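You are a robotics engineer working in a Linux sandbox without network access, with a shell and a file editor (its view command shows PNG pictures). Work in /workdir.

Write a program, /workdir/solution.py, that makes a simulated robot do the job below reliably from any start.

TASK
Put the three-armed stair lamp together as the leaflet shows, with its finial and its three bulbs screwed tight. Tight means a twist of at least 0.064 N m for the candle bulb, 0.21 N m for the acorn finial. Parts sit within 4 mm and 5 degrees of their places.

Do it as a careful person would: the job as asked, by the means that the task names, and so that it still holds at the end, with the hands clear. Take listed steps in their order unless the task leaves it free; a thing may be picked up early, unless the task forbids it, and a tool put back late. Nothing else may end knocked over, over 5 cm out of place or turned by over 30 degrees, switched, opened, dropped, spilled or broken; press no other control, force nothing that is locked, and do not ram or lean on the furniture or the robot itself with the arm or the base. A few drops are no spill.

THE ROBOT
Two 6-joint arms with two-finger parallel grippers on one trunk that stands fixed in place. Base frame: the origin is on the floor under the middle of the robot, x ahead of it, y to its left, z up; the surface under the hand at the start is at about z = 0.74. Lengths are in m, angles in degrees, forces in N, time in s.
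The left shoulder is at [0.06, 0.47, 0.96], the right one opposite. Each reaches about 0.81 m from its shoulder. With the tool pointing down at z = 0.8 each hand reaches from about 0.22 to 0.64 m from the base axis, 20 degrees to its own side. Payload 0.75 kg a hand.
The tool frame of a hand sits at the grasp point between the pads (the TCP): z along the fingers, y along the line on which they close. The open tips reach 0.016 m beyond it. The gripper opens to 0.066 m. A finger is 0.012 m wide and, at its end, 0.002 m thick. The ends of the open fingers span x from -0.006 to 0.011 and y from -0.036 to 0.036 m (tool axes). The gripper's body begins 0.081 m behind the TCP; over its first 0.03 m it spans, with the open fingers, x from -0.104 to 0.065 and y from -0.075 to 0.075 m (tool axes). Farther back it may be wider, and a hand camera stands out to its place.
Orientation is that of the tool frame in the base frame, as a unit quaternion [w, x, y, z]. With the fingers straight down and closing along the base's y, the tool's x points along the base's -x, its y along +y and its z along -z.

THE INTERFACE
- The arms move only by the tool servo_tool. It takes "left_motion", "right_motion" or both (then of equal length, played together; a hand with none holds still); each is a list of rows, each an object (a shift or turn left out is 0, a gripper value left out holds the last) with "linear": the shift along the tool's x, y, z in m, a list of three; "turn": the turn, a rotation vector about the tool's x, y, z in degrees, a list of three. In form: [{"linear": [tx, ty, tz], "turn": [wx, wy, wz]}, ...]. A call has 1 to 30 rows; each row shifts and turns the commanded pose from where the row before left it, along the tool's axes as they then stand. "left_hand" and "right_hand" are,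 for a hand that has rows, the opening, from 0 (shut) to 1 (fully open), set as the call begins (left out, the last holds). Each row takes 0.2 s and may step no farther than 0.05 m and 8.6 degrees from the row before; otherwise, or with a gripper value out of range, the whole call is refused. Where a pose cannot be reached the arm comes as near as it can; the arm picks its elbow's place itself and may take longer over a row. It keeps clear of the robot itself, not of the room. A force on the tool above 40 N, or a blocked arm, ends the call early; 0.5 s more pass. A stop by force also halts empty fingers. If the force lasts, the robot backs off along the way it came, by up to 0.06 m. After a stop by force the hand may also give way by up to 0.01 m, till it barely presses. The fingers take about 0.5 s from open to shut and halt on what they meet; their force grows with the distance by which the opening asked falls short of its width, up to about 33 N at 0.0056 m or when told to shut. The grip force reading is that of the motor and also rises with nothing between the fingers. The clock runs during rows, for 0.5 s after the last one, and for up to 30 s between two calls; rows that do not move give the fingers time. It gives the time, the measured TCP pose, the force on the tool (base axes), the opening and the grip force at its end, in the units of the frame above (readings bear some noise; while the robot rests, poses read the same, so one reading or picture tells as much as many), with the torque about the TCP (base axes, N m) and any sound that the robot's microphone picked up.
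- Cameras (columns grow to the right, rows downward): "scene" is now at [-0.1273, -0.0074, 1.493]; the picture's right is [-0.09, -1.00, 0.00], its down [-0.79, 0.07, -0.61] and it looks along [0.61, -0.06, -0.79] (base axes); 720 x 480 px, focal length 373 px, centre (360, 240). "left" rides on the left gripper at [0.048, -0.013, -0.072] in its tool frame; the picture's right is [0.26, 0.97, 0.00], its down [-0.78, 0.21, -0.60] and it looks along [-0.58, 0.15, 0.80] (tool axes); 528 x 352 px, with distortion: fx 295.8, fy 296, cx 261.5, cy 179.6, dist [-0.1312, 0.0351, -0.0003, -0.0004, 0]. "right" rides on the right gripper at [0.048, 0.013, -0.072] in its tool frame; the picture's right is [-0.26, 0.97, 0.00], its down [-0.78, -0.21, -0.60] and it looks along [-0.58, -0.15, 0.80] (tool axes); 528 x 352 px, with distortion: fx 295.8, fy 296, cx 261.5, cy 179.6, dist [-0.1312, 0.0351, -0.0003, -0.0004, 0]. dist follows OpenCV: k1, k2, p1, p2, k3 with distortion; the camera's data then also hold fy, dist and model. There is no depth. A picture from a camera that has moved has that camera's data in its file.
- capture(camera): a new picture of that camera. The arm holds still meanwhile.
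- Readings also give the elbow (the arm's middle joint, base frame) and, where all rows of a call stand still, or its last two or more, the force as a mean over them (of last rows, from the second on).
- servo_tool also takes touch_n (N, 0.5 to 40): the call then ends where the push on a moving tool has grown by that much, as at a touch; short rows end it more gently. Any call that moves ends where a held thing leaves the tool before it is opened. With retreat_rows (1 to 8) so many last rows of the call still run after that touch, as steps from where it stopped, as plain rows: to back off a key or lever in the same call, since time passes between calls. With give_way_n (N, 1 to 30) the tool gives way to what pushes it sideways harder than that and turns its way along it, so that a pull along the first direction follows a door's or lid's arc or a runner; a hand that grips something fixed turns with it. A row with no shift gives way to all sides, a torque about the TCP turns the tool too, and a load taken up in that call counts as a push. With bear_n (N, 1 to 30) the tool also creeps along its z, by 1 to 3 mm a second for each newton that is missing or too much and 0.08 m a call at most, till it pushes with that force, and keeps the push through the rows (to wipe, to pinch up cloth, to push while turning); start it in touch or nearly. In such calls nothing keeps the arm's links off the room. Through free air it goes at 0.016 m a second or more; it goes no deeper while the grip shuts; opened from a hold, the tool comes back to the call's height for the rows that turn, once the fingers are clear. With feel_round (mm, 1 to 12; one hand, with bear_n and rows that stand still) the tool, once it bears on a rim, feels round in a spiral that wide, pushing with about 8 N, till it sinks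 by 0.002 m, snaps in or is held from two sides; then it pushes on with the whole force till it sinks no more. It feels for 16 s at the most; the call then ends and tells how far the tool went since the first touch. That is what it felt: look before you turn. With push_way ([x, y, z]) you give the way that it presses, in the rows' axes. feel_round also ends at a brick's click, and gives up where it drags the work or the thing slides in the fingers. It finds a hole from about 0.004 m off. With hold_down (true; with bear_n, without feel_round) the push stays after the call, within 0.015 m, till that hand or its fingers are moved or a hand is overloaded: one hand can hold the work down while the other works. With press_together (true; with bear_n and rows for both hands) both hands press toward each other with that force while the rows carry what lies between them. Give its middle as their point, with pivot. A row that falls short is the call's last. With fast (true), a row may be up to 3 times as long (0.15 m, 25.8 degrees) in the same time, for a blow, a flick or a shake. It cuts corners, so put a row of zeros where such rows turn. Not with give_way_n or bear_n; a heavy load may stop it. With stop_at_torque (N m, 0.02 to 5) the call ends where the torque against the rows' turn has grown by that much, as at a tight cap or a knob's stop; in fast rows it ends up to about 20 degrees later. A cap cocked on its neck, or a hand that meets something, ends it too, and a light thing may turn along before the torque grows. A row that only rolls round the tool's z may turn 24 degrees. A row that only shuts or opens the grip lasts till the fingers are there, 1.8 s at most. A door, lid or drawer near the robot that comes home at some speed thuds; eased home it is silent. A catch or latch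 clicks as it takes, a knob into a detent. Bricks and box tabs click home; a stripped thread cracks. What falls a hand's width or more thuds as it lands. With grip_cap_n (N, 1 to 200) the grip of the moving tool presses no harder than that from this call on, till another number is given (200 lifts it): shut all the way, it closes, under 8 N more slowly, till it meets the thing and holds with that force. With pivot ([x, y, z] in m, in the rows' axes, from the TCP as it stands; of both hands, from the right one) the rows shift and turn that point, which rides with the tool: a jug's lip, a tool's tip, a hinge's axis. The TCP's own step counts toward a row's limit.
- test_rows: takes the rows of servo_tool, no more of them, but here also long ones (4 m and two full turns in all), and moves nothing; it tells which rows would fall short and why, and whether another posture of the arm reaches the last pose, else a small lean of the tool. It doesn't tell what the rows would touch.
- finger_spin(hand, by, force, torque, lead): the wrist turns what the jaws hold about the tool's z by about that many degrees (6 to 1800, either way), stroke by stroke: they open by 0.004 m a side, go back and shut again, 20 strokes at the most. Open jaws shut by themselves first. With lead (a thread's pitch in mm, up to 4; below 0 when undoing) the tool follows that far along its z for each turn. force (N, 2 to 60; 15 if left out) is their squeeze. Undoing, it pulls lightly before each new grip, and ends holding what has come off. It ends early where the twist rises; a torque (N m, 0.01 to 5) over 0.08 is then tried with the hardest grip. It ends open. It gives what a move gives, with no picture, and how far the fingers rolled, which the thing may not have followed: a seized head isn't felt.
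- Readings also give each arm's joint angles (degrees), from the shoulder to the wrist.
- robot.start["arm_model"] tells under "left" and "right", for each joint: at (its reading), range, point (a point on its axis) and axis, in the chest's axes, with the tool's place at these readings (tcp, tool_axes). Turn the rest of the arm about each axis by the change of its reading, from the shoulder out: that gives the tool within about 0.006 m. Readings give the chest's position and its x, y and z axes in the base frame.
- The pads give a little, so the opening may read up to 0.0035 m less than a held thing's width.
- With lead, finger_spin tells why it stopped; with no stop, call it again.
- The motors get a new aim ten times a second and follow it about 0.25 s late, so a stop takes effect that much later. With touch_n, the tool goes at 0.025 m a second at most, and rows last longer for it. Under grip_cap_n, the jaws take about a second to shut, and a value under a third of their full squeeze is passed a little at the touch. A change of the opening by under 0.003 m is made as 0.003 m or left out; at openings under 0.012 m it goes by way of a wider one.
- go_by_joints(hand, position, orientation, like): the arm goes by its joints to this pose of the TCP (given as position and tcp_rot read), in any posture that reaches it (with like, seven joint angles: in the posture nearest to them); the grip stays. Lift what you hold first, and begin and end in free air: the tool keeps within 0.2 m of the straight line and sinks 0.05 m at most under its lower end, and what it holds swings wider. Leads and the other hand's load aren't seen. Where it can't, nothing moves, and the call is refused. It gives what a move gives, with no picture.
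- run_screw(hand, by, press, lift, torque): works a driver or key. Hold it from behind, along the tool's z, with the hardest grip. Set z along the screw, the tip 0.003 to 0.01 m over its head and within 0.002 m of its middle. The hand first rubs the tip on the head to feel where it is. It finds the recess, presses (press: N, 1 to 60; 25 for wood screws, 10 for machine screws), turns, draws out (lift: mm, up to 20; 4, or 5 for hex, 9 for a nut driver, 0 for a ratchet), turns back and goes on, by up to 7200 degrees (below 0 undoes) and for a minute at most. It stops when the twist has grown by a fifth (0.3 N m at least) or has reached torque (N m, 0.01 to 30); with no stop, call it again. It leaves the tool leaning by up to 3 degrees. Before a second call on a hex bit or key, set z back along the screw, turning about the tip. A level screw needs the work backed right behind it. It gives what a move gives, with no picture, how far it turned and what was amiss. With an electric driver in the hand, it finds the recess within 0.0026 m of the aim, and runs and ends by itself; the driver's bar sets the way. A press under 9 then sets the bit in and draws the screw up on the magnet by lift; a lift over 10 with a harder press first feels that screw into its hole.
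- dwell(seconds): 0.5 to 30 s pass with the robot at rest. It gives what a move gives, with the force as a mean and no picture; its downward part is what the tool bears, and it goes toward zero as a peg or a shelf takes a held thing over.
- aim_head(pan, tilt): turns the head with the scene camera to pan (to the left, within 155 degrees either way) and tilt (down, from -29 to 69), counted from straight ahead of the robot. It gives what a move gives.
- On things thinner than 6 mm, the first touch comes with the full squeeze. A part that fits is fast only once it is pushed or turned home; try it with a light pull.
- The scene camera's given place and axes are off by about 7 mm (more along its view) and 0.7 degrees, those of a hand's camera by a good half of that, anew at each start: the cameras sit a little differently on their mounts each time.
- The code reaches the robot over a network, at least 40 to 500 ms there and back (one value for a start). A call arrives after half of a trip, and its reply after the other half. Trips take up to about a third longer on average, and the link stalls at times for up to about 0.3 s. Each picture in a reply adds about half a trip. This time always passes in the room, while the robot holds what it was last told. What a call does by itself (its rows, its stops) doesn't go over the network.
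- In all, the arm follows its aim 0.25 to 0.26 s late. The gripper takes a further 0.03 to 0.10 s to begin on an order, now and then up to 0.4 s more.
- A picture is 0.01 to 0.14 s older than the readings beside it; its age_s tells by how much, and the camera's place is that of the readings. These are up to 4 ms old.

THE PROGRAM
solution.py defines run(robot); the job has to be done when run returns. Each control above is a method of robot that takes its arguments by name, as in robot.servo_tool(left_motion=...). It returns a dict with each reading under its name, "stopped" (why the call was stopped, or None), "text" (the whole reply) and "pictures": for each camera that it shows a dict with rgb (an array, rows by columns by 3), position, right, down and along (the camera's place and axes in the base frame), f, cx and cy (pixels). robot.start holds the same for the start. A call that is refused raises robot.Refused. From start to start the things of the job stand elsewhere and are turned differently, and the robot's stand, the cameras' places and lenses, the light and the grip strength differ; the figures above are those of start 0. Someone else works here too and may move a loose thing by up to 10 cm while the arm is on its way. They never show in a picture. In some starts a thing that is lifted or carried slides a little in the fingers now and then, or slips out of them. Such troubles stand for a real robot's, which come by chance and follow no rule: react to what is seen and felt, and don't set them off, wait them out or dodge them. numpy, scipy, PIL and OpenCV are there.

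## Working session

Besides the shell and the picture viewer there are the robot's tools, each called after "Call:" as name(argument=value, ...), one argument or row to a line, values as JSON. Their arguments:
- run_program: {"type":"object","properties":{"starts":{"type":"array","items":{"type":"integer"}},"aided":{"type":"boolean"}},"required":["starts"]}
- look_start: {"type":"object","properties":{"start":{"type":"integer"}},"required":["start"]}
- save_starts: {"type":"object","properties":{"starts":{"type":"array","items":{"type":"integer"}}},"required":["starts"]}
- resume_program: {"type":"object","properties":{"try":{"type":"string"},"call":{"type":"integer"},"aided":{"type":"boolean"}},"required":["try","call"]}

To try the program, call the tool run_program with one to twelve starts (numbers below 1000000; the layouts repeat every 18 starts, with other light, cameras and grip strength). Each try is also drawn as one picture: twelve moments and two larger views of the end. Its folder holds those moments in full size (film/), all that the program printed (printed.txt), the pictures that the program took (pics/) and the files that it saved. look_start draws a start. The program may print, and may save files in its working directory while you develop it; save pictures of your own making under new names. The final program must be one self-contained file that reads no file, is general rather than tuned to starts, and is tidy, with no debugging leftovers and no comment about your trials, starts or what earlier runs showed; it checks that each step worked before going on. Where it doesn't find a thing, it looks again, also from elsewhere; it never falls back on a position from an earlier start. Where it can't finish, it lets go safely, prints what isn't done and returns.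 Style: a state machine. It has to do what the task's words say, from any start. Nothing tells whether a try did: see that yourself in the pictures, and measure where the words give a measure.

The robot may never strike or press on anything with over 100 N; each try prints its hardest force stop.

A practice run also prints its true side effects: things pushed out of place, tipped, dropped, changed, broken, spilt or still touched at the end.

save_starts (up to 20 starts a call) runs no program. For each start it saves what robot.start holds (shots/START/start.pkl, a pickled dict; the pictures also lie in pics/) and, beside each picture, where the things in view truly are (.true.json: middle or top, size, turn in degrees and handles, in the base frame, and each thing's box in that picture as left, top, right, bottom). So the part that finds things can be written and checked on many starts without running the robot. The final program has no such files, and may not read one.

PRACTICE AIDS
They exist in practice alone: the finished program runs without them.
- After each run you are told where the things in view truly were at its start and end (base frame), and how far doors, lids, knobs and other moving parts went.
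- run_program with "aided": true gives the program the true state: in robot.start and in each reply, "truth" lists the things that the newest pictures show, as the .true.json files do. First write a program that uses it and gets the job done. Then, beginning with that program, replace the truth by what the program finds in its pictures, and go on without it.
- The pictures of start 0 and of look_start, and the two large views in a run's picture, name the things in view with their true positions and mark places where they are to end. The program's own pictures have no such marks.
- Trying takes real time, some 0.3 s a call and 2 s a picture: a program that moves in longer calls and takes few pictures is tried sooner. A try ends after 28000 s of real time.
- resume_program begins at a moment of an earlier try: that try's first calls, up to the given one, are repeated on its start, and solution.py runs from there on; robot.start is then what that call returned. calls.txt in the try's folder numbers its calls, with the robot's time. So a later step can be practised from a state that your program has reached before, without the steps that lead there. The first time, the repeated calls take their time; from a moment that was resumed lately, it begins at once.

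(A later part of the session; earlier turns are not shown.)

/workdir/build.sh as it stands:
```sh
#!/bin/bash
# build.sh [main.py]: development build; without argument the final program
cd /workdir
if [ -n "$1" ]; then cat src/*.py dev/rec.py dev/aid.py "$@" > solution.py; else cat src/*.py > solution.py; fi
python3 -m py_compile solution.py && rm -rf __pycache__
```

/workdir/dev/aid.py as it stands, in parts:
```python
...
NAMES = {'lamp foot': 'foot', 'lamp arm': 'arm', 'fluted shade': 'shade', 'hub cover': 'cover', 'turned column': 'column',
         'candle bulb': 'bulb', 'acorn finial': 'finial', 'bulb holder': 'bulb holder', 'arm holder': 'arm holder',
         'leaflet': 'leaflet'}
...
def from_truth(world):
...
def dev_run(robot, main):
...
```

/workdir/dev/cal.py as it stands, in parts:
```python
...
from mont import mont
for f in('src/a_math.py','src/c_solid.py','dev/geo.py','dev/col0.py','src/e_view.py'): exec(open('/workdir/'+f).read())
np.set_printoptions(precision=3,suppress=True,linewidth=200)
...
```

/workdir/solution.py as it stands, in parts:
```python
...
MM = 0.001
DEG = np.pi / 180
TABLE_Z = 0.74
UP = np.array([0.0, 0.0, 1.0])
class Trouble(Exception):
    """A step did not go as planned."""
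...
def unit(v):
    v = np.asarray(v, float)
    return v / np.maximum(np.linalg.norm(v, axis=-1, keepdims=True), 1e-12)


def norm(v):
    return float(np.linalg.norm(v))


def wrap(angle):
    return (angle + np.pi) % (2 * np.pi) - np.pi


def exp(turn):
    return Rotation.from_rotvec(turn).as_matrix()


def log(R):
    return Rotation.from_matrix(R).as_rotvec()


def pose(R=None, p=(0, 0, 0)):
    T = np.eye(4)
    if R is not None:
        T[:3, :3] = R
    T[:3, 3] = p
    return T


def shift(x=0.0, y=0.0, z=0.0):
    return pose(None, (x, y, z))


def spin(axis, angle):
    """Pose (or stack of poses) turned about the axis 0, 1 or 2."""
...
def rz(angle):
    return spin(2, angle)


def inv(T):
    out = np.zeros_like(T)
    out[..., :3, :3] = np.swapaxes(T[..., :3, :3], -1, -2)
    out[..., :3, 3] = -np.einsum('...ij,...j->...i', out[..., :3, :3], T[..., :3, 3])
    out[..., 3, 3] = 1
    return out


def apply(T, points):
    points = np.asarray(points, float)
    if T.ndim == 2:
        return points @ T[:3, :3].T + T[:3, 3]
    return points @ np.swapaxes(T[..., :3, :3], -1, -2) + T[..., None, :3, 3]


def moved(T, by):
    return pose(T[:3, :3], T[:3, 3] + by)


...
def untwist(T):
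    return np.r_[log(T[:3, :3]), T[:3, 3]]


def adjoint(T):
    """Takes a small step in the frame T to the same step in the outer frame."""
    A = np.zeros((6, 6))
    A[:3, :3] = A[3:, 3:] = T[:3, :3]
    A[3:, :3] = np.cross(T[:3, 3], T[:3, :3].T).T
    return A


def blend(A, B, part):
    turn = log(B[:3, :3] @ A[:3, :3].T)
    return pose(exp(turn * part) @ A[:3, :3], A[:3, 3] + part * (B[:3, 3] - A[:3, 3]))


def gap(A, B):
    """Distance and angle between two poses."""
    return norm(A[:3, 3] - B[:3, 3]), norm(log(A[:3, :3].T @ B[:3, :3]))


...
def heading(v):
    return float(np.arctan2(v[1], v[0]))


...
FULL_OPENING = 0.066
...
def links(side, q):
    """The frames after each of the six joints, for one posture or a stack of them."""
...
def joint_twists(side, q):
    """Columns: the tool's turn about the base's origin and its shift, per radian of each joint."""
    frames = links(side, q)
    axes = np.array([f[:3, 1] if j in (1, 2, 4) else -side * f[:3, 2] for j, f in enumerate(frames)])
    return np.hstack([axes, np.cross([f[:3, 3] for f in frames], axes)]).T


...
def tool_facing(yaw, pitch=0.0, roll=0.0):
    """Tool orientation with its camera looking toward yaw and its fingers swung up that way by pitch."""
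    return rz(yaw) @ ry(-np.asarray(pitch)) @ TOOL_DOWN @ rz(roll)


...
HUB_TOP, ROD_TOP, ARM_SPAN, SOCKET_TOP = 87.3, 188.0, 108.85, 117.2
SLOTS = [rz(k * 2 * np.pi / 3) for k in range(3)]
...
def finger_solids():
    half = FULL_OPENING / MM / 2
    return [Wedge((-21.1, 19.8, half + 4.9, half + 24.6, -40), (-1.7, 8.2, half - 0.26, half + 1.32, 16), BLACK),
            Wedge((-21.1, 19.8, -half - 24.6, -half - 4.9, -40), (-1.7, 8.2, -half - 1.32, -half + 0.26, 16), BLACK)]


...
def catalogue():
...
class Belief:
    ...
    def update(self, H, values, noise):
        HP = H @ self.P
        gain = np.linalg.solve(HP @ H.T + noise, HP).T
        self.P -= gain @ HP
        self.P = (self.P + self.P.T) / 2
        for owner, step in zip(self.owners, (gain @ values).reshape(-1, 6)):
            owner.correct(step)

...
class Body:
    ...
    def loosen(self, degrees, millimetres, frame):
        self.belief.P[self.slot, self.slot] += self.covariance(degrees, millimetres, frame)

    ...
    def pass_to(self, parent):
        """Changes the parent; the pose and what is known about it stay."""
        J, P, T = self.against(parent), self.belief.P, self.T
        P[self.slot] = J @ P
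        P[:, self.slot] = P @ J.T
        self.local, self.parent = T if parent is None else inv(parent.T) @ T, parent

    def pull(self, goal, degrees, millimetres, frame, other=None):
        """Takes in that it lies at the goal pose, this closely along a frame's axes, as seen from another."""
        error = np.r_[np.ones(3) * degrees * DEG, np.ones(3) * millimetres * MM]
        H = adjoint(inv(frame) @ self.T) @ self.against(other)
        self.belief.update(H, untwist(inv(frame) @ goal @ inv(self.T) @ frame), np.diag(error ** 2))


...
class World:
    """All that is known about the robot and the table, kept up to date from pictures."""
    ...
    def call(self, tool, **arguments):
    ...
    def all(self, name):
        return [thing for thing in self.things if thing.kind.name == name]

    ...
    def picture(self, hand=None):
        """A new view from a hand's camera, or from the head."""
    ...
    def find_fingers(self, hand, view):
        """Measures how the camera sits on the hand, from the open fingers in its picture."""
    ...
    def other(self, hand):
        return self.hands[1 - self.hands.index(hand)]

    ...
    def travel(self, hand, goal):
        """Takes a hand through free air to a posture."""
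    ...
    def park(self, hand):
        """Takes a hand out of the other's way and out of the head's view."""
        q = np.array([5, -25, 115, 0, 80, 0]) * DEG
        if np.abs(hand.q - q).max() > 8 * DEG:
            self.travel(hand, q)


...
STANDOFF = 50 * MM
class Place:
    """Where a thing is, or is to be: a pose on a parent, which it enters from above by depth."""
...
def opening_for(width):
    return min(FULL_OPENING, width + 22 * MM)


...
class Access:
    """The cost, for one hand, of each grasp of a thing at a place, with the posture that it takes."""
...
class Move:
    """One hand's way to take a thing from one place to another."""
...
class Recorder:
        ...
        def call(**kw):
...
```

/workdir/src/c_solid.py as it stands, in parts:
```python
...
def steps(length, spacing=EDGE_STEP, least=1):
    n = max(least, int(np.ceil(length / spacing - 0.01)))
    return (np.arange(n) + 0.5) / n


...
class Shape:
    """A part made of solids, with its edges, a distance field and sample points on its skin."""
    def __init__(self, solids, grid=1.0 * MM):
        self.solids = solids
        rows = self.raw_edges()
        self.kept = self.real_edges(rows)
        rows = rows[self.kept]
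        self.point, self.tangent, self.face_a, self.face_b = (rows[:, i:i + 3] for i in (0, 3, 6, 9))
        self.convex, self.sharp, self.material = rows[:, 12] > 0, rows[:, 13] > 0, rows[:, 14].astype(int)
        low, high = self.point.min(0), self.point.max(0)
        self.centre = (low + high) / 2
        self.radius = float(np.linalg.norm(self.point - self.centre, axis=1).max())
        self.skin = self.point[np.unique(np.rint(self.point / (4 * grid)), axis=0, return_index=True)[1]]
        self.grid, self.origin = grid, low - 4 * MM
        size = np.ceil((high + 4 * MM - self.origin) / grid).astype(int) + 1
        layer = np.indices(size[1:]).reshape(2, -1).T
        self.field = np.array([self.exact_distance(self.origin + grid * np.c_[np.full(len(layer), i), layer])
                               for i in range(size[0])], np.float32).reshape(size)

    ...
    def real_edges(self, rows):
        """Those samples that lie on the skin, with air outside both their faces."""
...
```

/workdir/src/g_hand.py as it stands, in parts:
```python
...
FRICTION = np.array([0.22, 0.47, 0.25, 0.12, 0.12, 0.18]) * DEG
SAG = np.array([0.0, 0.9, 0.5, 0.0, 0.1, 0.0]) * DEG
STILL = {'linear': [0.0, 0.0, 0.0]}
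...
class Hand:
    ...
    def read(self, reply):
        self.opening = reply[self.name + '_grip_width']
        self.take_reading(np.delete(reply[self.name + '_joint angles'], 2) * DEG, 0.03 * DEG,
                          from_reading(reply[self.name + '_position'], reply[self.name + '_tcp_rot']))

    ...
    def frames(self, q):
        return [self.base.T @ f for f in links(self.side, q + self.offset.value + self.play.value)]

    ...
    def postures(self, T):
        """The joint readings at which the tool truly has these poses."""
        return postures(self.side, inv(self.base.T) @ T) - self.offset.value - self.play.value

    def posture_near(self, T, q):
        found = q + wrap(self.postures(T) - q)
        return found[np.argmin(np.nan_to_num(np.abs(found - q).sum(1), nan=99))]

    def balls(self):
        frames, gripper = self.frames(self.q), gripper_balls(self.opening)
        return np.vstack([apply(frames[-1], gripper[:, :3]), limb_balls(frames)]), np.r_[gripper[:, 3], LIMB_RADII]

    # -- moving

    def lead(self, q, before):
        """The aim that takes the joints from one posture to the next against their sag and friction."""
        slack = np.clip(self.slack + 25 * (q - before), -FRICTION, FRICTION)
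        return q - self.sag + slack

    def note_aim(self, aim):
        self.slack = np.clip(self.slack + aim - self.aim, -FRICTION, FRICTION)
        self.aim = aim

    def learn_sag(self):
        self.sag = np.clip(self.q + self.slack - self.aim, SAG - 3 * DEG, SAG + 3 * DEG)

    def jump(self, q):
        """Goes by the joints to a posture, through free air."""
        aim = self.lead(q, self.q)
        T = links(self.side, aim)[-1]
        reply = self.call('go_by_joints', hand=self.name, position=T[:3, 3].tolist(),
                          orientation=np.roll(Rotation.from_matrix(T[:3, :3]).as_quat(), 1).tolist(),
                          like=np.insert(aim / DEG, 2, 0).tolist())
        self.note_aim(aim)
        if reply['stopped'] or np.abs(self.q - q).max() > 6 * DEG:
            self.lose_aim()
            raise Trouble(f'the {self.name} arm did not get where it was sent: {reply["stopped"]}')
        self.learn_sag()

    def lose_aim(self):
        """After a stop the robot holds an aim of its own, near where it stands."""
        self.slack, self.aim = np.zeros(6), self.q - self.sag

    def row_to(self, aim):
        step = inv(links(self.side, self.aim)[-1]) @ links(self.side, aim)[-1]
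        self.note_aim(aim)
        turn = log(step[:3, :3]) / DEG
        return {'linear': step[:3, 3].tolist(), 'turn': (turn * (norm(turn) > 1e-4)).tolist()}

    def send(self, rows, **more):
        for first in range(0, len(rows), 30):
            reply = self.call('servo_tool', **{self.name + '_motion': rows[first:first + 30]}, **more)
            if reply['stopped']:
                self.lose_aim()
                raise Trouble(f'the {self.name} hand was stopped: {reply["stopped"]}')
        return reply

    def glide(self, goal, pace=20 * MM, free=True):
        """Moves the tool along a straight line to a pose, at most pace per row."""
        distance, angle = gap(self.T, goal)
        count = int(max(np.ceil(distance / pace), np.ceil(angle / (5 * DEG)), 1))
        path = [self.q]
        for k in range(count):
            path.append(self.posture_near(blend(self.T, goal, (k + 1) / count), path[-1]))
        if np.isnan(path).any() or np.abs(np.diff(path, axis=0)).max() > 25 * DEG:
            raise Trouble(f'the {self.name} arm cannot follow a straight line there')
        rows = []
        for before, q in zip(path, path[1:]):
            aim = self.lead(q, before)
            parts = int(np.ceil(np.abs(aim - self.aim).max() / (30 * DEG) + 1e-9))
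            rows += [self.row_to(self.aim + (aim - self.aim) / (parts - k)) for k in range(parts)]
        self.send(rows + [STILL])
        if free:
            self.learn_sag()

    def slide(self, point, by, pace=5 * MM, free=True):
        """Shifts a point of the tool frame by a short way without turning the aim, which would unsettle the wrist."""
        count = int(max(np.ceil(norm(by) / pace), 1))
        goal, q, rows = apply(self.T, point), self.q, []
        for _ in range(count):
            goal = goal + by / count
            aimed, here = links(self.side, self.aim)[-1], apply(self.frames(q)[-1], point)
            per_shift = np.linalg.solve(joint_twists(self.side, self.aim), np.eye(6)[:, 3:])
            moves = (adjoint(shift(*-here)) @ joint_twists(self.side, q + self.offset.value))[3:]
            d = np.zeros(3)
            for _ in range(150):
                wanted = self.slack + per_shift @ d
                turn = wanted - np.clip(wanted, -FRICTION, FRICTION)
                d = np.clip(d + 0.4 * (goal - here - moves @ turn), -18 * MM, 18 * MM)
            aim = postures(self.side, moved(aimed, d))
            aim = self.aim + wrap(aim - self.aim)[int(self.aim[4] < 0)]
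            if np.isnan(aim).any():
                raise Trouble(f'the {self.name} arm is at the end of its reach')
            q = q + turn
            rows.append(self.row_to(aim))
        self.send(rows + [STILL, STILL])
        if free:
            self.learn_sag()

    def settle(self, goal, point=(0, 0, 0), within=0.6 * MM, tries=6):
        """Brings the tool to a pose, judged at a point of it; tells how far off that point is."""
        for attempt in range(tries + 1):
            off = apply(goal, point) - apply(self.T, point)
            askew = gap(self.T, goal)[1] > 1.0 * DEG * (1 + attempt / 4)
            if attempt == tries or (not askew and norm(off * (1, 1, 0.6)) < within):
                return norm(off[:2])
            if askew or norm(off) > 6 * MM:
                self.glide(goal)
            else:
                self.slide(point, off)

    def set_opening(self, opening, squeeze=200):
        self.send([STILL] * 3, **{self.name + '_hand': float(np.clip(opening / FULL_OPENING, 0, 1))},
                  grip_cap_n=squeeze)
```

View /workdir/tmp/a.png

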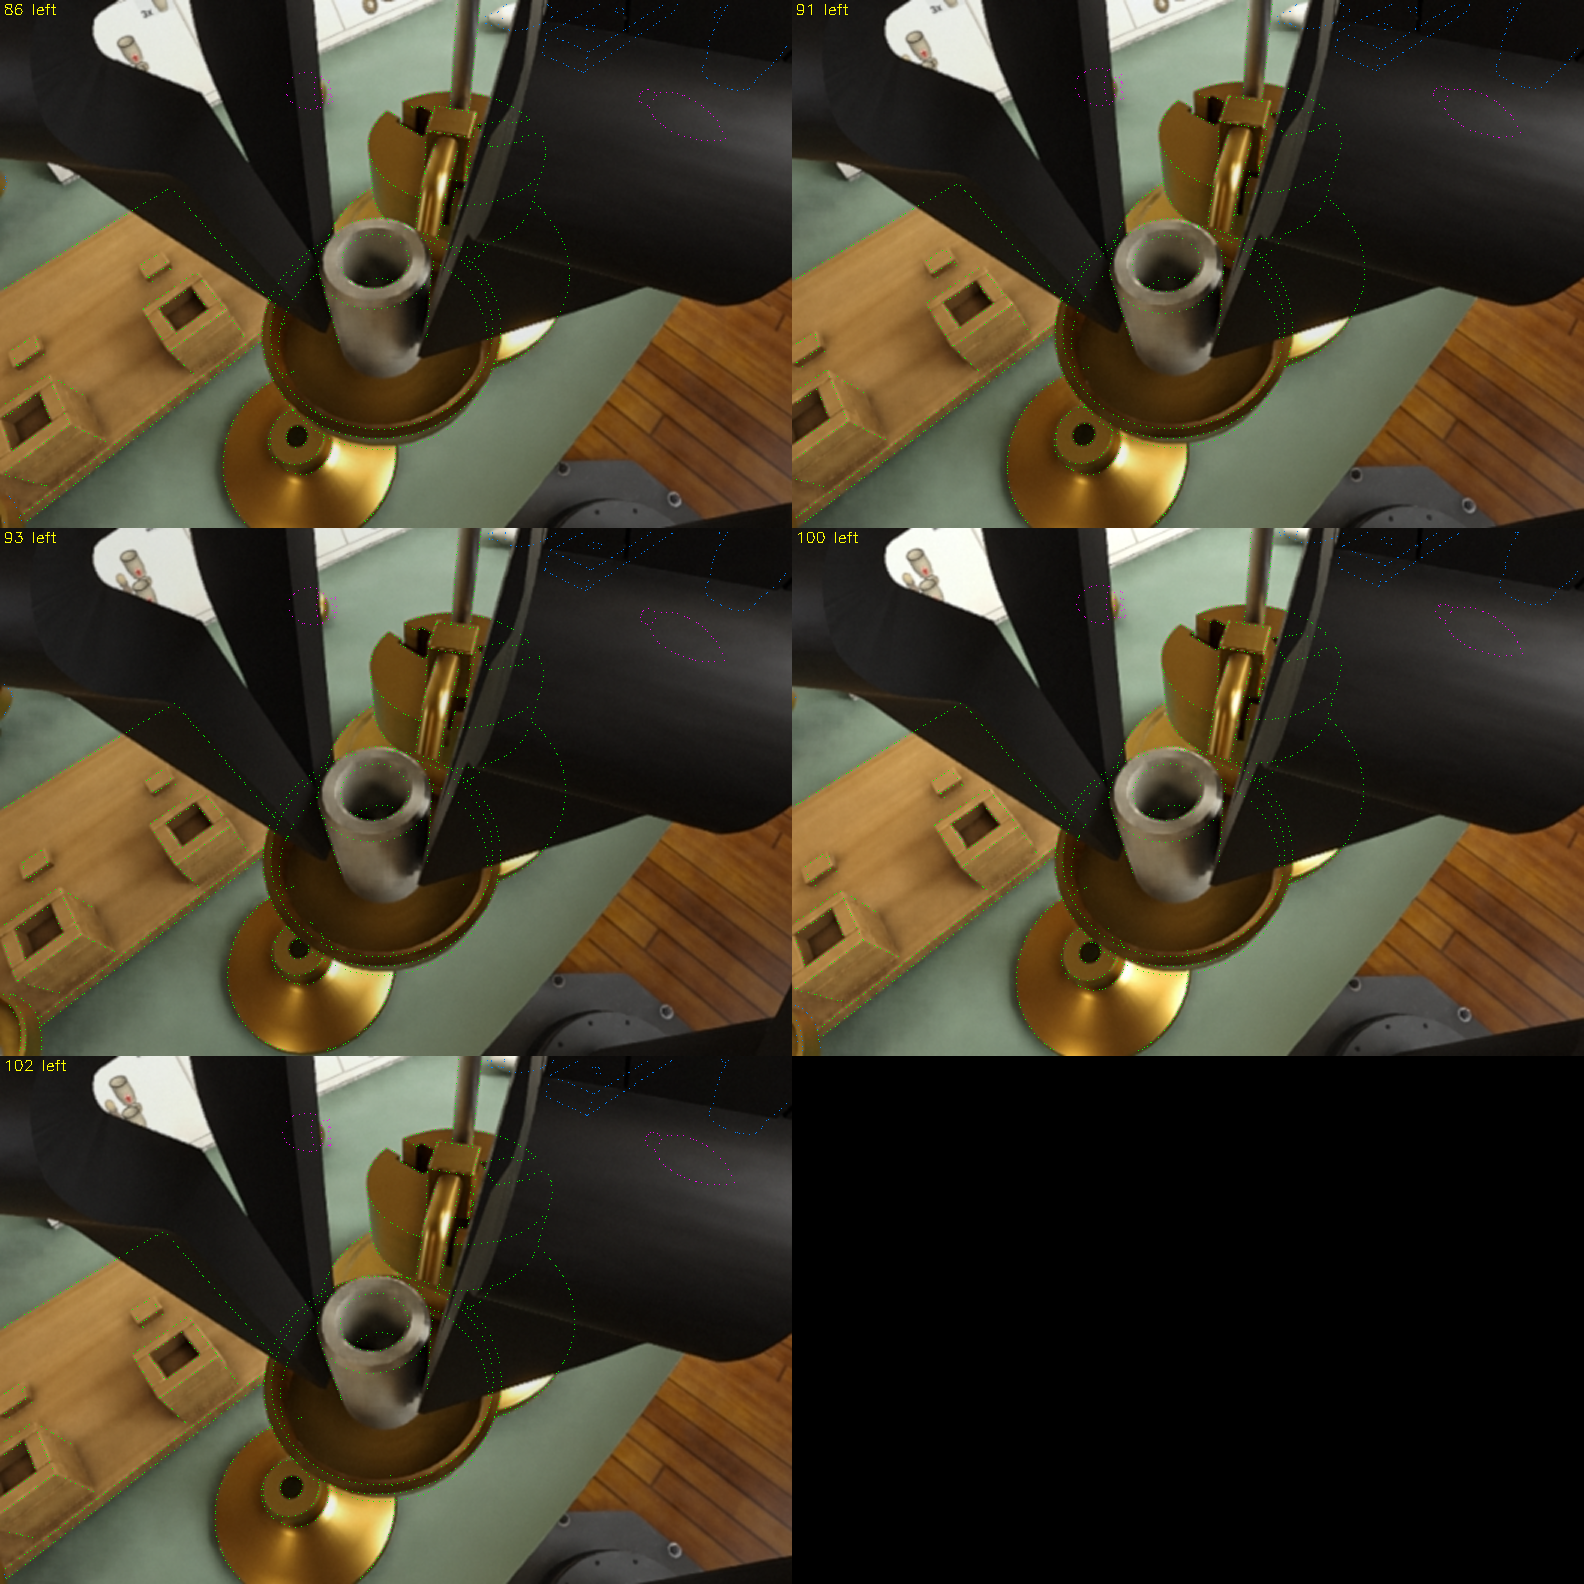

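```bash
cd /workdir
python3 - <<'E'
s=open('src/g_hand.py').read()
a=s.index("    # -- moving")
s=s[:a]+'''    # -- moving

    @property
    def rest(self):
        """The posture in which the arm would stand if it touched nothing."""
        return self.aim + self.sag - self.slack

    def lead(self, q):
        """The aim that takes the joints to a posture against their sag and friction."""
        return q - self.sag + np.clip(self.slack + 25 * (q - self.rest), -FRICTION, FRICTION)

    def note_aim(self, aim):
        self.slack = np.clip(self.slack + aim - self.aim, -FRICTION, FRICTION)
        self.aim = aim

    def learn_sag(self):
        self.sag = np.clip(self.q + self.slack - self.aim, SAG - 3 * DEG, SAG + 3 * DEG)

    def lose_aim(self):
        """After a stop the robot aims at where it stands."""
        self.slack, self.aim = np.zeros(6), self.q

    def jump(self, q):
        """Goes by the joints to a posture, through free air."""
        aim = self.lead(q)
        T = links(self.side, aim)[-1]
        reply = self.call('go_by_joints', hand=self.name, position=T[:3, 3].tolist(),
                          orientation=np.roll(Rotation.from_matrix(T[:3, :3]).as_quat(), 1).tolist(),
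                          like=np.insert(aim / DEG, 2, 0).tolist())
        self.note_aim(aim)
        if reply['stopped'] or np.abs(self.q - q).max() > 6 * DEG:
            self.lose_aim()
            raise Trouble(f'the {self.name} arm did not get where it was sent: {reply["stopped"]}')
        self.learn_sag()

    def row_to(self, aim):
        step = inv(links(self.side, self.aim)[-1]) @ links(self.side, aim)[-1]
        self.note_aim(aim)
        turn = log(step[:3, :3]) / DEG
        return {'linear': step[:3, 3].tolist(), 'turn': (turn * (norm(turn) > 1e-4)).tolist()}

    def send(self, rows, **more):
        for first in range(0, len(rows), 30):
            reply = self.call('servo_tool', **{self.name + '_motion': rows[first:first + 30]}, **more)
            if reply['stopped']:
                self.lose_aim()
                raise Trouble(f'the {self.name} hand was stopped: {reply["stopped"]}')
        return reply

    def glide(self, goal, pace=20 * MM, free=True, point=(0, 0, 0)):
        """Turns the tool to a pose while a point of it goes along a straight line, at most pace per row."""
        start, goal = self.frames(self.rest)[-1] @ shift(*point), goal @ shift(*point)
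        distance, angle = gap(start, goal)
        count = int(max(np.ceil(distance / pace), np.ceil(angle / min(5 * DEG, pace / 0.12)), 1))
        path = [self.rest]
        for k in range(count):
            path.append(self.posture_near(blend(start, goal, (k + 1) / count) @ inv(shift(*point)), path[-1]))
        if np.isnan(path).any() or np.abs(np.diff(path, axis=0)).max() > 25 * DEG:
            raise Trouble(f'the {self.name} arm cannot follow a straight line there')
        self.send([self.row_to(self.lead(q)) for q in path[1:]] + [STILL])
        if free:
            self.learn_sag()

    def slide(self, point, path, free=True):
        """Takes a point of the tool through nearby places without turning the aim, which would unsettle the wrist."""
        rows = []
        for goal in path:
            aimed, here = links(self.side, self.aim)[-1], apply(self.frames(self.rest)[-1], point)
            per_shift = np.linalg.solve(joint_twists(self.side, self.aim), np.eye(6)[:, 3:])
            moves = (adjoint(shift(*-here)) @ joint_twists(self.side, self.rest + self.offset.value))[3:]
            d = np.zeros(3)
            for _ in range(150):
                wanted = self.slack + per_shift @ d
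                turn = wanted - np.clip(wanted, -FRICTION, FRICTION)
                d = np.clip(d + 0.4 * (goal - here - moves @ turn), -18 * MM, 18 * MM)
            aim = self.aim + wrap(postures(self.side, moved(aimed, d)) - self.aim)[int(self.aim[4] < 0)]
            if np.isnan(aim).any():
                break
            rows.append(self.row_to(aim))
        self.send(rows + [STILL, STILL])
        if len(rows) < len(path):
            raise Trouble(f'the {self.name} arm is at the end of its reach')
        if free:
            self.learn_sag()

    def slide_to(self, point, goal, pace=4 * MM, free=True):
        here = apply(self.frames(self.rest)[-1], point)
        self.slide(point, np.linspace(here, goal, 2 + int(norm(goal - here) / pace))[1:], free)

    def settle(self, goal, point=(0, 0, 0), within=0.6 * MM, tries=5):
        """Brings the tool to a pose, judged at a point of it."""
        for attempt in range(tries):
            off = apply(goal, point) - apply(self.T, point)
            if gap(self.T, goal)[1] > 1.0 * DEG * (1 + attempt / 4) or norm(off) > 6 * MM:
                self.glide(goal, 8 * MM)
            elif norm(off * (1, 1, 0.6)) > within:
                self.slide_to(point, apply(goal, point))

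    def relax(self):
        """Takes the strain out of an arm that presses on something."""
        aim = self.q - self.sag
        self.send([self.row_to(self.aim + (aim - self.aim) / left) for left in (3, 2, 1)])
        self.slack = np.zeros(6)

    def set_opening(self, opening, squeeze=200):
        self.send([STILL] * 4, **{self.name + '_hand': float(np.clip(opening / FULL_OPENING, 0, 1))},
                  grip_cap_n=squeeze)
'''
open('src/g_hand.py','w').write(s)
s=open('src/c_solid.py').read()
s=s.replace("""        self.kept = self.real_edges(rows)
        rows = rows[self.kept]
""","""        rows = rows[self.real_edges(rows)]
""")
open('src/c_solid.py','w').write(s)
E
cat >> dev/aid.py <<'E'


def _fake_module():
    import sys, types
    m = types.ModuleType(__name__); m.__dict__.update(globals()); sys.modules[__name__] = m


def checkpoint(obj, w):
    import pickle, io
    _fake_module()
    names = {id(w.robot): ('robot', ''), id(w.open_fingers): ('fingers', '')}
    for k, kind in w.kinds.items():
        names[id(kind)], names[id(kind.shape)] = ('kind', k), ('shape', k)
    class P(pickle.Pickler):
        def persistent_id(self, o): return names.get(id(o))
    with open(f'ckpt_{len(REC.calls) + RESUMED_AT}.pkl', 'wb') as f:
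        P(f).dump(obj)


RESUMED_AT, RESUME = 0, None


def restore(robot):
    import pickle, io, base64, zlib
    _fake_module()
    kinds, fingers = catalogue(), Shape(finger_solids())
    class U(pickle.Unpickler):
        def persistent_load(self, k):
            return robot if k[0] == 'robot' else fingers if k[0] == 'fingers' else kinds[k[1]] if k[0] == 'kind' else kinds[k[1]].shape
        def find_class(self, module, name):
            return globals()[name] if name in globals() and not module.startswith(('numpy', 'builtins')) else super().find_class(module, name)
    return U(io.BytesIO(zlib.decompress(base64.b64decode(RESUME)))).load()


def truth_near(thing):
    t = next((c[2]['truth'] for c in REC.calls[::-1] if c[0] == 'capture' and 'truth' in c[2]), [])
    return [(x['centre'], x['yaw'], x['tilt'], x['foot_top_z']) for x in t if NAMES.get(x['name']) == thing.kind.name and norm(x['centre'] - thing.middle) < .04]


def force(hand):
    return next(np.array(c[2][hand.name + '_contact_force']) for c in REC.calls[::-1] if c[0] != 'capture')
E
cat > dev/resume.sh <<'E'
#!/bin/bash
# resume.sh RUN CALL : append that checkpoint to the dev solution.py
python3 - "$1" "$2" <<'P'
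import sys,glob,base64,zlib
d=glob.glob(f'/workdir/runs/*{sys.argv[1]}')[-1]
b=base64.b64encode(zlib.compress(open(f'{d}/ckpt_{sys.argv[2]}.pkl','rb').read())).decode()
open('/workdir/solution.py','a').write(f'\nRESUMED_AT, RESUME = {sys.argv[2]}, "{b}"\n')
P
E
chmod +x dev/resume.sh
cat > exp/x3.py <<'E'


def take(w, thing, move, lift=True):
    hand, kind, k = move.hand, thing.kind, move.take
    grasp = inv(thing.T) @ move.source.tool(kind, k)
    say('take', kind.name, hand.name, 'pitch', kind.pitch[k] / DEG, 'yaw', kind.yaw[k] / DEG, 'cost', move.cost, move.source.q[k] / DEG)
    w.park(w.other(hand))
    hand.set_opening(opening_for(kind.width[k]))
    w.travel(hand, hand.posture_near(thing.T @ grasp @ shift(z=-STANDOFF), move.source.q[k]))
    w.look(hand, [thing])
    hand.glide(thing.T @ grasp @ shift(z=-26 * MM))
    w.look(hand, [thing])
    hand.glide(thing.T @ grasp, 6 * MM)
    hand.settle(thing.T @ grasp, within=1 * MM, tries=3)
    say('settled', untwist(inv(thing.T @ grasp) @ hand.T) / ([DEG] * 3 + [MM] * 3))
    if lift is None:
        return
    thing.pass_to(hand)
    hand.load = thing
    hand.set_opening(0, kind.squeeze)
    hand.send([STILL] * 3)
    say('grip', hand.opening / MM, REC.calls[-1][2][hand.name + '_finger_force'])
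    point = apply(thing.T, kind.height[k] * UP)
    frame = pose(hand.T[:3, :3], point)
    thing.loosen((2, 0.7, 2), (0.3, 2, 0.3), frame)
    off = apply(inv(hand.T), point)[1]
    thing.pull(moved(thing.T, -off * hand.T[:3, 1]), 1e3, (1e3, 0.2, 1e3), frame, hand)
    if lift:
        hand.glide(moved(hand.T, (move.source.place.depth + 25 * MM) * UP), 8 * MM)
    w.look(hand, [thing])
    say('in hand', untwist(grasp @ thing.local) / ([DEG] * 3 + [MM] * 3), 'sag', hand.sag / DEG)


class Carry:
    def __init__(self, w, thing, move):
        self.w, self.thing, self.hand, self.place, self.k = w, thing, move.hand, move.target.place, move.put
        self.spin, self.q = np.eye(4), move.target.q[move.put]
        if thing.kind.is_round:
            self.spin = rz(heading((inv(self.place.T) @ move.target.tool(thing.kind, move.put) @ thing.local)[:3, 0]))
        self.tilt = np.zeros(3)

    @property
    def peg(self):
        return apply(self.thing.local, self.place.peg)

    def spot(self, h, aside=(0, 0)):
        return apply(self.place.T, self.place.peg + (*aside, 0)) + h * UP

    def tool(self, h, aside=(0, 0)):
        R = self.place.T[:3, :3] @ exp(self.tilt) @ self.spin[:3, :3]
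        return pose(R, self.spot(h, aside)) @ shift(*-self.place.peg) @ inv(self.thing.local)

    def off(self):
        d = apply(self.thing.T, self.place.peg) - self.spot(0)
        return np.r_[(self.place.T[:3, :3].T @ (d - d[2] * UP))[:2], d[2]]

    def look(self, degrees=2.0):
        kind = self.thing.kind
        self.thing.loosen((degrees / 5, degrees, degrees / 5), 0.1 * degrees, pose(self.hand.T[:3, :3], apply(self.thing.T, kind.height[self.k] * UP)))
        self.w.look(self.hand, [t for t in (self.place.parent, self.thing) if t])

    def say(self, what):
        say(what, self.off() / MM, 'virtual', (self.place.T[:3, :3].T @ (apply(self.hand.frames(self.hand.rest)[-1], self.peg) - self.spot(0))) / MM,
            'tilt', log((inv(self.place.T @ self.spin) @ self.thing.T)[:3, :3]) / DEG, 'F', force(self.hand))

    def hover(self, h, aside=(0, 0), within=0.8 * MM):
        self.hand.settle(self.tool(h + 10 * MM, aside), self.peg, 3 * MM, 3)
        self.look(0.5)
        self.hand.settle(self.tool(h + 8 * MM, aside), self.peg, 4 * MM, 2)
        for _ in range(7):
            off = self.off()
            if off[2] < h + 1 * MM and norm(off[:2] - aside) < within:
                break
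            self.hand.slide_to(self.peg, self.spot(max(h, off[2] - 3 * MM), aside))
            self.say('  funnel')

    def press(self, h, aside=(0, 0)):
        self.hand.slide_to(self.peg, self.spot(h, aside), 2.5 * MM, False)

    def wiggle(self, h, radius):
        path = [self.spot(h, radius * np.array([np.cos(a), np.sin(a)])) for a in np.arange(13) * np.pi / 6]
        self.hand.slide(self.peg, path + [self.spot(h)], False)


def enter_corner(c):
    depth = c.place.depth
    c.tilt = np.array([-8, -8, 0]) * DEG
    inside = np.array([2.5, -2.5]) * MM
    c.hover(depth + 1.5 * MM, inside, 1.2 * MM)
    c.press(depth - 1.5 * MM, inside); c.say('dipped')
    c.press(depth - 2.5 * MM, -0.7 * inside); c.say('cornered')
    c.press(depth - 6 * MM, -0.7 * inside); c.say('pressed')
    c.look(); c.say('seen')
    if c.off()[2] > depth - 2.5 * MM:
        return False
    c.tilt = np.zeros(3)
    c.hand.glide(c.tool(depth - 9 * MM, -0.3 * inside), 2.5 * MM, False, c.peg); c.say('upright')
    c.look(); c.say('seen')
    return c.off()[2] < depth - 4 * MM


def enter_straight(c):
    depth = c.place.depth
    c.hover(depth + 2 * MM)
    c.press(depth - 5 * MM); c.say('probed')
    c.look(); c.say('seen')
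    if c.off()[2] > depth - 3 * MM:
        c.wiggle(depth - 6 * MM, 1.5 * MM); c.say('wiggled')
        c.look(); c.say('seen')
    return c.off()[2] < depth - 3 * MM


def put(w, thing, move):
    c = Carry(w, thing, move)
    hand, place = c.hand, c.place
    say('put', thing.kind.name, 'yaw', thing.kind.yaw[c.k] / DEG, c.q / DEG)
    w.travel(hand, hand.posture_near(c.tool(place.depth + 28 * MM), c.q))
    c.look()
    for attempt in range(4):
        if place.depth == 0:
            c.hover(3 * MM, within=3 * MM)
            break
        if (enter_corner if thing.kind.name == 'arm' else enter_straight)(c):
            break
        hand.glide(c.tool(place.depth + 14 * MM), 5 * MM)
        c.look()
    else:
        return False
    for _ in range(14):
        before = c.off()[2]
        if before < 0.5 * MM:
            break
        c.press(max(before - (14 if before > 22 * MM else 6) * MM, -2.5 * MM)); c.say('down')
        if c.off()[2] > before - 1.5 * MM:
            c.wiggle(max(before - 5 * MM, -3 * MM), 1.2 * MM); c.say('wiggled')
            if c.off()[2] > before - 1.5 * MM:
                break
    c.look(); c.say('seen')
    say('truth', truth_near(thing))
    return True


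def release(w, thing, move):
    hand, kind, place = move.hand, thing.kind, move.target.place
    hand.relax()
    thing.pass_to(place.parent)
    hand.load = None
    hand.set_opening(opening_for(kind.width[move.put]))
    thing.loosen(1.5, 1.5, thing.level_frame)
    hand.glide(hand.T @ shift(z=-STANDOFF), 10 * MM)
    w.look(hand, [thing])
    d = inv(place.T) @ thing.T
    say('released', d[:3, 3] / MM, log(d[:3, :3]) / DEG, truth_near(thing))


def best_move(w, thing, places, source_depth=0.0, allowed=None):
    obstacles = w.obstacles(but=[thing])
    moves = []
    for hand in w.hands:
        source = Access(w, hand, thing, Place(thing.T, depth=source_depth), obstacles, allowed)
        moves += [Move(thing.kind, source, Access(w, hand, thing, p, obstacles, allowed)) for p in places]
    return min(moves, key=lambda m: m.cost)


def begin(robot):
    w = World(robot)
    for hand in w.hands:
        hand.jump(np.array([5, -25, 115, 0, 80, 0]) * DEG)
    w.call('aim_head', pan=0, tilt=50)
    from_truth(w)
    w.look()
    for hand in w.hands:
        for T in (shift(.3, .3 * hand.side, 1.0) @ tool_facing(-hand.side * .5), shift(.36, .16 * hand.side, 1.0) @ tool_facing(-hand.side * .9, .2)):
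            w.travel(hand, hand.postures(T)[0])
            v = w.picture(hand)
            w.find_fingers(hand, v)
            w.look(hand)
        w.park(hand)
    w.done = 0
    return w


def drag(w, site):
    foot = w.all('foot')[0]
    move = best_move(w, foot, [Place(shift(*site, TABLE_Z) @ rz(heading(foot.T[:3, 0])))])
    take(w, foot, move, False)
    hand = move.hand
    sag, z = hand.sag, hand.T[2, 3]
    for _ in range(12):
        way = (move.target.place.T[:3, 3] - foot.T[:3, 3]) * (1, 1, 0)
        if norm(way) < 6 * MM:
            break
        T = moved(hand.T, unit(way) * min(norm(way), 35 * MM))
        T[2, 3] = z + 1 * MM
        hand.glide(T, 5 * MM)
        foot.loosen(2, 1, pose(None, hand.T[:3, 3]))
        w.look(hand, [foot])
    hand.sag = sag
    release(w, foot, move)
    foot.pull(shift(*foot.T[:2, 3], TABLE_Z) @ rz(heading(foot.T[:3, 0])), (.1, .1, 1e3), (1e3, 1e3, .1), shift(*foot.T[:3, 3]))


def fit_arm(w, k):
    foot = w.all('foot')[0]
    slots = [Place(T @ shift(ARM_SPAN * MM, 0, SOCKET_TOP * MM), foot, 20.8 * MM, np.array([-96, 7.8, -50.7]) * MM) for T in SLOTS]
    slots = [s for s in slots if all(gap(a.T, s.T)[0] > .02 for a in w.all('arm'))]
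    transfer(w, w.all('arm')[k], slots, 22 * MM)


def transfer(w, thing, places, depth=0.0, allowed=None):
    move = best_move(w, thing, places, depth, allowed)
    assert np.isfinite(move.cost), 'no move'
    take(w, thing, move)
    assert put(w, thing, move), 'not in'
    release(w, thing, move)


def stack(w, name, z):
    transfer(w, w.all(name)[0], [Place(shift(z=z * MM), w.all('foot')[0], (ROD_TOP - z) * MM)])


def run_steps(robot, steps):
    w = restore(robot) if RESUME else begin(robot)
    for step in steps[w.done:]:
        step(w)
        w.done += 1
        checkpoint(w, w)


def main(robot):
    run_steps(robot, [lambda w: drag(w, (.36, .09)), *[lambda w, k=k: fit_arm(w, k) for k in range(3)],
                      lambda w: stack(w, 'cover', HUB_TOP), lambda w: stack(w, 'column', HUB_TOP + 28)])


def run(robot):
    dev_run(robot, main)
E
./build.sh exp/x3.py && python3 dev/mock.py 1 | cut -c1-200 | tail -32
```

```text
183 down [ 0.02 -0.   82.3 ] virtual [ 0.   -0.   82.29] tilt [-0.05 -0.06 -0.18] F [ 0.1 -0.1 -0.1]
184 down [ 0.03  0.   68.28] virtual [ 0.  -0.  68.3] tilt [-0.05 -0.04 -0.16] F [ 0.1 -0.1 -0.1]
185 down [ 0.03  0.02 54.29] virtual [ 0.   -0.   54.28] tilt [-0.05 -0.06 -0.08] F [ 0.1 -0.1 -0.1]
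186 down [ 0.07  0.03 40.26] virtual [ 0.   -0.   40.29] tilt [-0.02 -0.01 -0.08] F [ 0.1 -0.1 -0.1]
187 down [ 0.01  0.03 26.29] virtual [-0.   -0.   26.26] tilt [-0.03 -0.03 -0.47] F [ 0.1 -0.1 -0.1]
188 down [ 0.04  0.02 12.28] virtual [-0.   -0.   12.29] tilt [-0.02 -0.06 -0.46] F [ 0.1 -0.1 -0.1]
189 down [0.05 0.03 6.28] virtual [ 0.   -0.    6.28] tilt [-0.03 -0.02 -0.48] F [ 0.1 -0.1 -0.1]
190 down [0.04 0.02 0.29] virtual [ 0.   -0.    0.28] tilt [-0.04 -0.03 -0.45] F [ 0.1 -0.1 -0.1]
191 seen [ 0.09 -0.17  0.87] virtual [ 0.   -0.    0.28] tilt [-0.08 -0.15 -0.44] F [ 0.1 -0.1 -0.1]
191 truth []
195 released [-0.11 -0.12  0.3 ] [ -0.17   0.02 -90.42] []
195 take column left pitch 0.0 yaw 270.0 cost 0.0 [  0.79  16.86 126.28  -0.    36.86   5.79]
204 settled [ 0.01 -0.04 -0.03 -0.06  0.03 -0.09]
206 grip 25.0 0.0
208 in hand [ 0.04 -0.01 -0.03  0.01  0.09 -0.08] sag [-0.01  0.88  0.51  0.02  0.08  0.02]
208 put column yaw 300.0 [51.66 28.92 78.27 -0.   72.81 -1.44]
216   funnel [ 0.04 -0.   82.17] virtual [ 0.04 -0.   82.17] tilt [-0.   -0.01 -0.05] F [ 0.1 -0.1 -0.1]
217   funnel [-0.07  0.03 79.19] virtual [-0.07  0.03 79.19] tilt [ 0.01 -0.01 -0.05] F [ 0.1 -0.1 -0.1]
218   funnel [-0.   -0.06 76.18] virtual [-0.   -0.06 76.18] tilt [ 0.02 -0.02 -0.21] F [ 0.1 -0.1 -0.1]
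219   funnel [ 0.02  0.04 74.68] virtual [ 0.02  0.04 74.68] tilt [ 0.   -0.01 -0.33] F [ 0.1 -0.1 -0.1]
220 probed [ 0.03  0.01 67.66] virtual [ 0.  -0.  67.7] tilt [ 0.   -0.01 -0.25] F [ 0.1 -0.1 -0.1]
221 seen [ 0.14 -0.4  68.15] virtual [ 0.  -0.  67.7] tilt [-0.06  0.07 -0.2 ] F [ 0.1 -0.1 -0.1]
222 down [ 0.01  0.04 54.19] virtual [-0.   -0.   54.15] tilt [ 0.02 -0.01 -0.25] F [ 0.1 -0.1 -0.1]
223 down [ 0.01  0.04 40.19] virtual [-0.   -0.   40.19] tilt [ 0.02 -0.01 -0.25] F [ 0.1 -0.1 -0.1]
224 down [ 0.03  0.01 26.18] virtual [ 0.   -0.   26.19] tilt [ 0.01 -0.01 -0.25] F [ 0.1 -0.1 -0.1]
225 down [ 0.03  0.01 12.18] virtual [ 0.   -0.   12.18] tilt [ 0.01 -0.01 -0.25] F [ 0.1 -0.1 -0.1]
226 down [0.   0.05 6.19] virtual [ 0.   -0.    6.18] tilt [ 0.01 -0.01 -0.25] F [ 0.1 -0.1 -0.1]
227 down [0.02 0.03 0.17] virtual [ 0.   -0.    0.19] tilt [ 0.01 -0.01 -0.25] F [ 0.1 -0.1 -0.1]
228 seen [ 0.14 -0.39  0.65] virtual [ 0.   -0.    0.19] tilt [-0.06  0.07 -0.18] F [ 0.1 -0.1 -0.1]
228 truth []
232 released [0.02 0.03 0.17] [ 0.01 -0.01 29.72] []
34.11992120742798
```

Call:
run_program(
  starts=[1,19],
  aided=true,
)

```text
start 1: the program ran to its end; ended at 322 s after 241 calls; force stops 0; side effects: none; picture: runs/011_start1/film.png
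truly, at the start (base frame, m): lamp foot middle [0.422, 0.01, 0.834], turned -83.0 degrees; lamp arm middle [0.49, 0.486, 0.771], turned -86.0 degrees; fluted shade middle [0.323, -0.254, 0.78], turned 109.0 degrees; lamp arm middle [0.608, 0.325, 0.771], turned -104.0 degrees; fluted shade middle [0.424, -0.478, 0.78], turned -167.0 degrees; lamp arm middle [0.342, 0.342, 0.771], turned -9.0 degrees; fluted shade middle [0.646, -0.287, 0.78], turned 163.0 degrees; hub cover middle [0.331, 0.211, 0.754], turned 173.0 degrees; turned column middle [0.385, 0.465, 0.77], turned 95.0 degrees; candle bulb middle [0.341, -0.346, 0.753], turned -113.0 degrees; candle bulb middle [0.506, -0.178, 0.753], turned -121.0 degrees; candle bulb middle [0.324, -0.134, 0.753], turned -10.0 degrees; acorn finial middle [0.544, 0.053, 0.754], turned 158.0 degrees; bulb holder middle [0.44, -0.25, 0.75], turned -90.0 degrees; arm holder middle [0.462, 0.297, 0.757], turned -89.0 degrees; leaflet middle [0.704, 0.03, 0.873], turned -90.0 degrees
truly, at the end (base frame, m): lamp foot middle [0.362, 0.088, 0.834], turned -81.0 degrees; lamp arm middle [0.316, 0.146, 0.823], turned 129.0 degrees; fluted shade middle [0.323, -0.254, 0.78], turned 109.0 degrees; lamp arm middle [0.466, 0.103, 0.763], turned 32.0 degrees; fluted shade middle [0.424, -0.478, 0.78], turned -167.0 degrees; lamp arm middle [0.335, 0.019, 0.823], turned -111.0 degrees; fluted shade middle [0.664, -0.355, 0.78], turned 167.0 degrees; hub cover middle [0.362, 0.089, 0.842], turned 174.0 degrees; turned column middle [0.362, 0.088, 0.886], turned 62.0 degrees; candle bulb middle [0.341, -0.346, 0.753], turned -113.0 degrees; candle bulb middle [0.506, -0.178, 0.753], turned -121.0 degrees; candle bulb middle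 [0.324, -0.134, 0.753], turned -10.0 degrees; acorn finial middle [0.432, 0.041, 0.754], turned -95.0 degrees; arm holder middle [0.462, 0.297, 0.757], turned -89.0 degrees; leaflet middle [0.632, -0.106, 0.873], turned -65.0 degrees; bulb holder middle [0.44, -0.25, 0.75], turned -90.0 degrees

start 19: the program ran to its end; ended at 322 s after 251 calls; force stops 0; side effects: none; picture: runs/011_start19/film.png
truly, at the start (base frame, m): lamp foot middle [0.422, 0.01, 0.834], turned -83.0 degrees; lamp arm middle [0.49, 0.486, 0.771], turned -86.0 degrees; fluted shade middle [0.323, -0.254, 0.78], turned 109.0 degrees; lamp arm middle [0.608, 0.325, 0.771], turned -104.0 degrees; fluted shade middle [0.424, -0.478, 0.78], turned -167.0 degrees; lamp arm middle [0.342, 0.342, 0.771], turned -9.0 degrees; fluted shade middle [0.646, -0.287, 0.78], turned 163.0 degrees; hub cover middle [0.331, 0.211, 0.754], turned 173.0 degrees; turned column middle [0.385, 0.465, 0.77], turned 95.0 degrees; candle bulb middle [0.341, -0.346, 0.753], turned -113.0 degrees; candle bulb middle [0.506, -0.178, 0.753], turned -121.0 degrees; candle bulb middle [0.324, -0.134, 0.753], turned -10.0 degrees; acorn finial middle [0.544, 0.053, 0.754], turned 158.0 degrees; bulb holder middle [0.44, -0.25, 0.75], turned -90.0 degrees; arm holder middle [0.462, 0.297, 0.757], turned -89.0 degrees; leaflet middle [0.704, 0.03, 0.873], turned -90.0 degrees
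truly, at the end (base frame, m): lamp foot middle [0.359, 0.087, 0.834], turned -81.0 degrees; lamp arm middle [0.312, 0.145, 0.823], turned 129.0 degrees; fluted shade middle [0.323, -0.254, 0.78], turned 109.0 degrees; lamp arm middle [0.446, 0.126, 0.767], turned 13.0 degrees; fluted shade middle [0.424, -0.478, 0.78], turned -167.0 degrees; lamp arm middle [0.332, 0.018, 0.823], turned -111.0 degrees; fluted shade middle [0.664, -0.362, 0.78], turned 164.0 degrees; hub cover middle [0.359, 0.087, 0.842], turned -74.0 degrees; turned column middle [0.359, 0.087, 0.886], turned 59.0 degrees; candle bulb middle [0.341, -0.346, 0.753], turned -113.0 degrees; candle bulb middle [0.506, -0.178, 0.753], turned -121.0 degrees; candle bulb middle [0.324, -0.134, 0.753], turned -10.0 degrees; acorn finial middle [0.419, 0.009, 0.754], turned -15.0 degrees; arm holder middle [0.462, 0.297, 0.757], turned -89.0 degrees; leaflet middle [0.629, -0.112, 0.873], turned -63.0 degrees; bulb holder middle [0.44, -0.25, 0.75], turned -90.0 degrees
```

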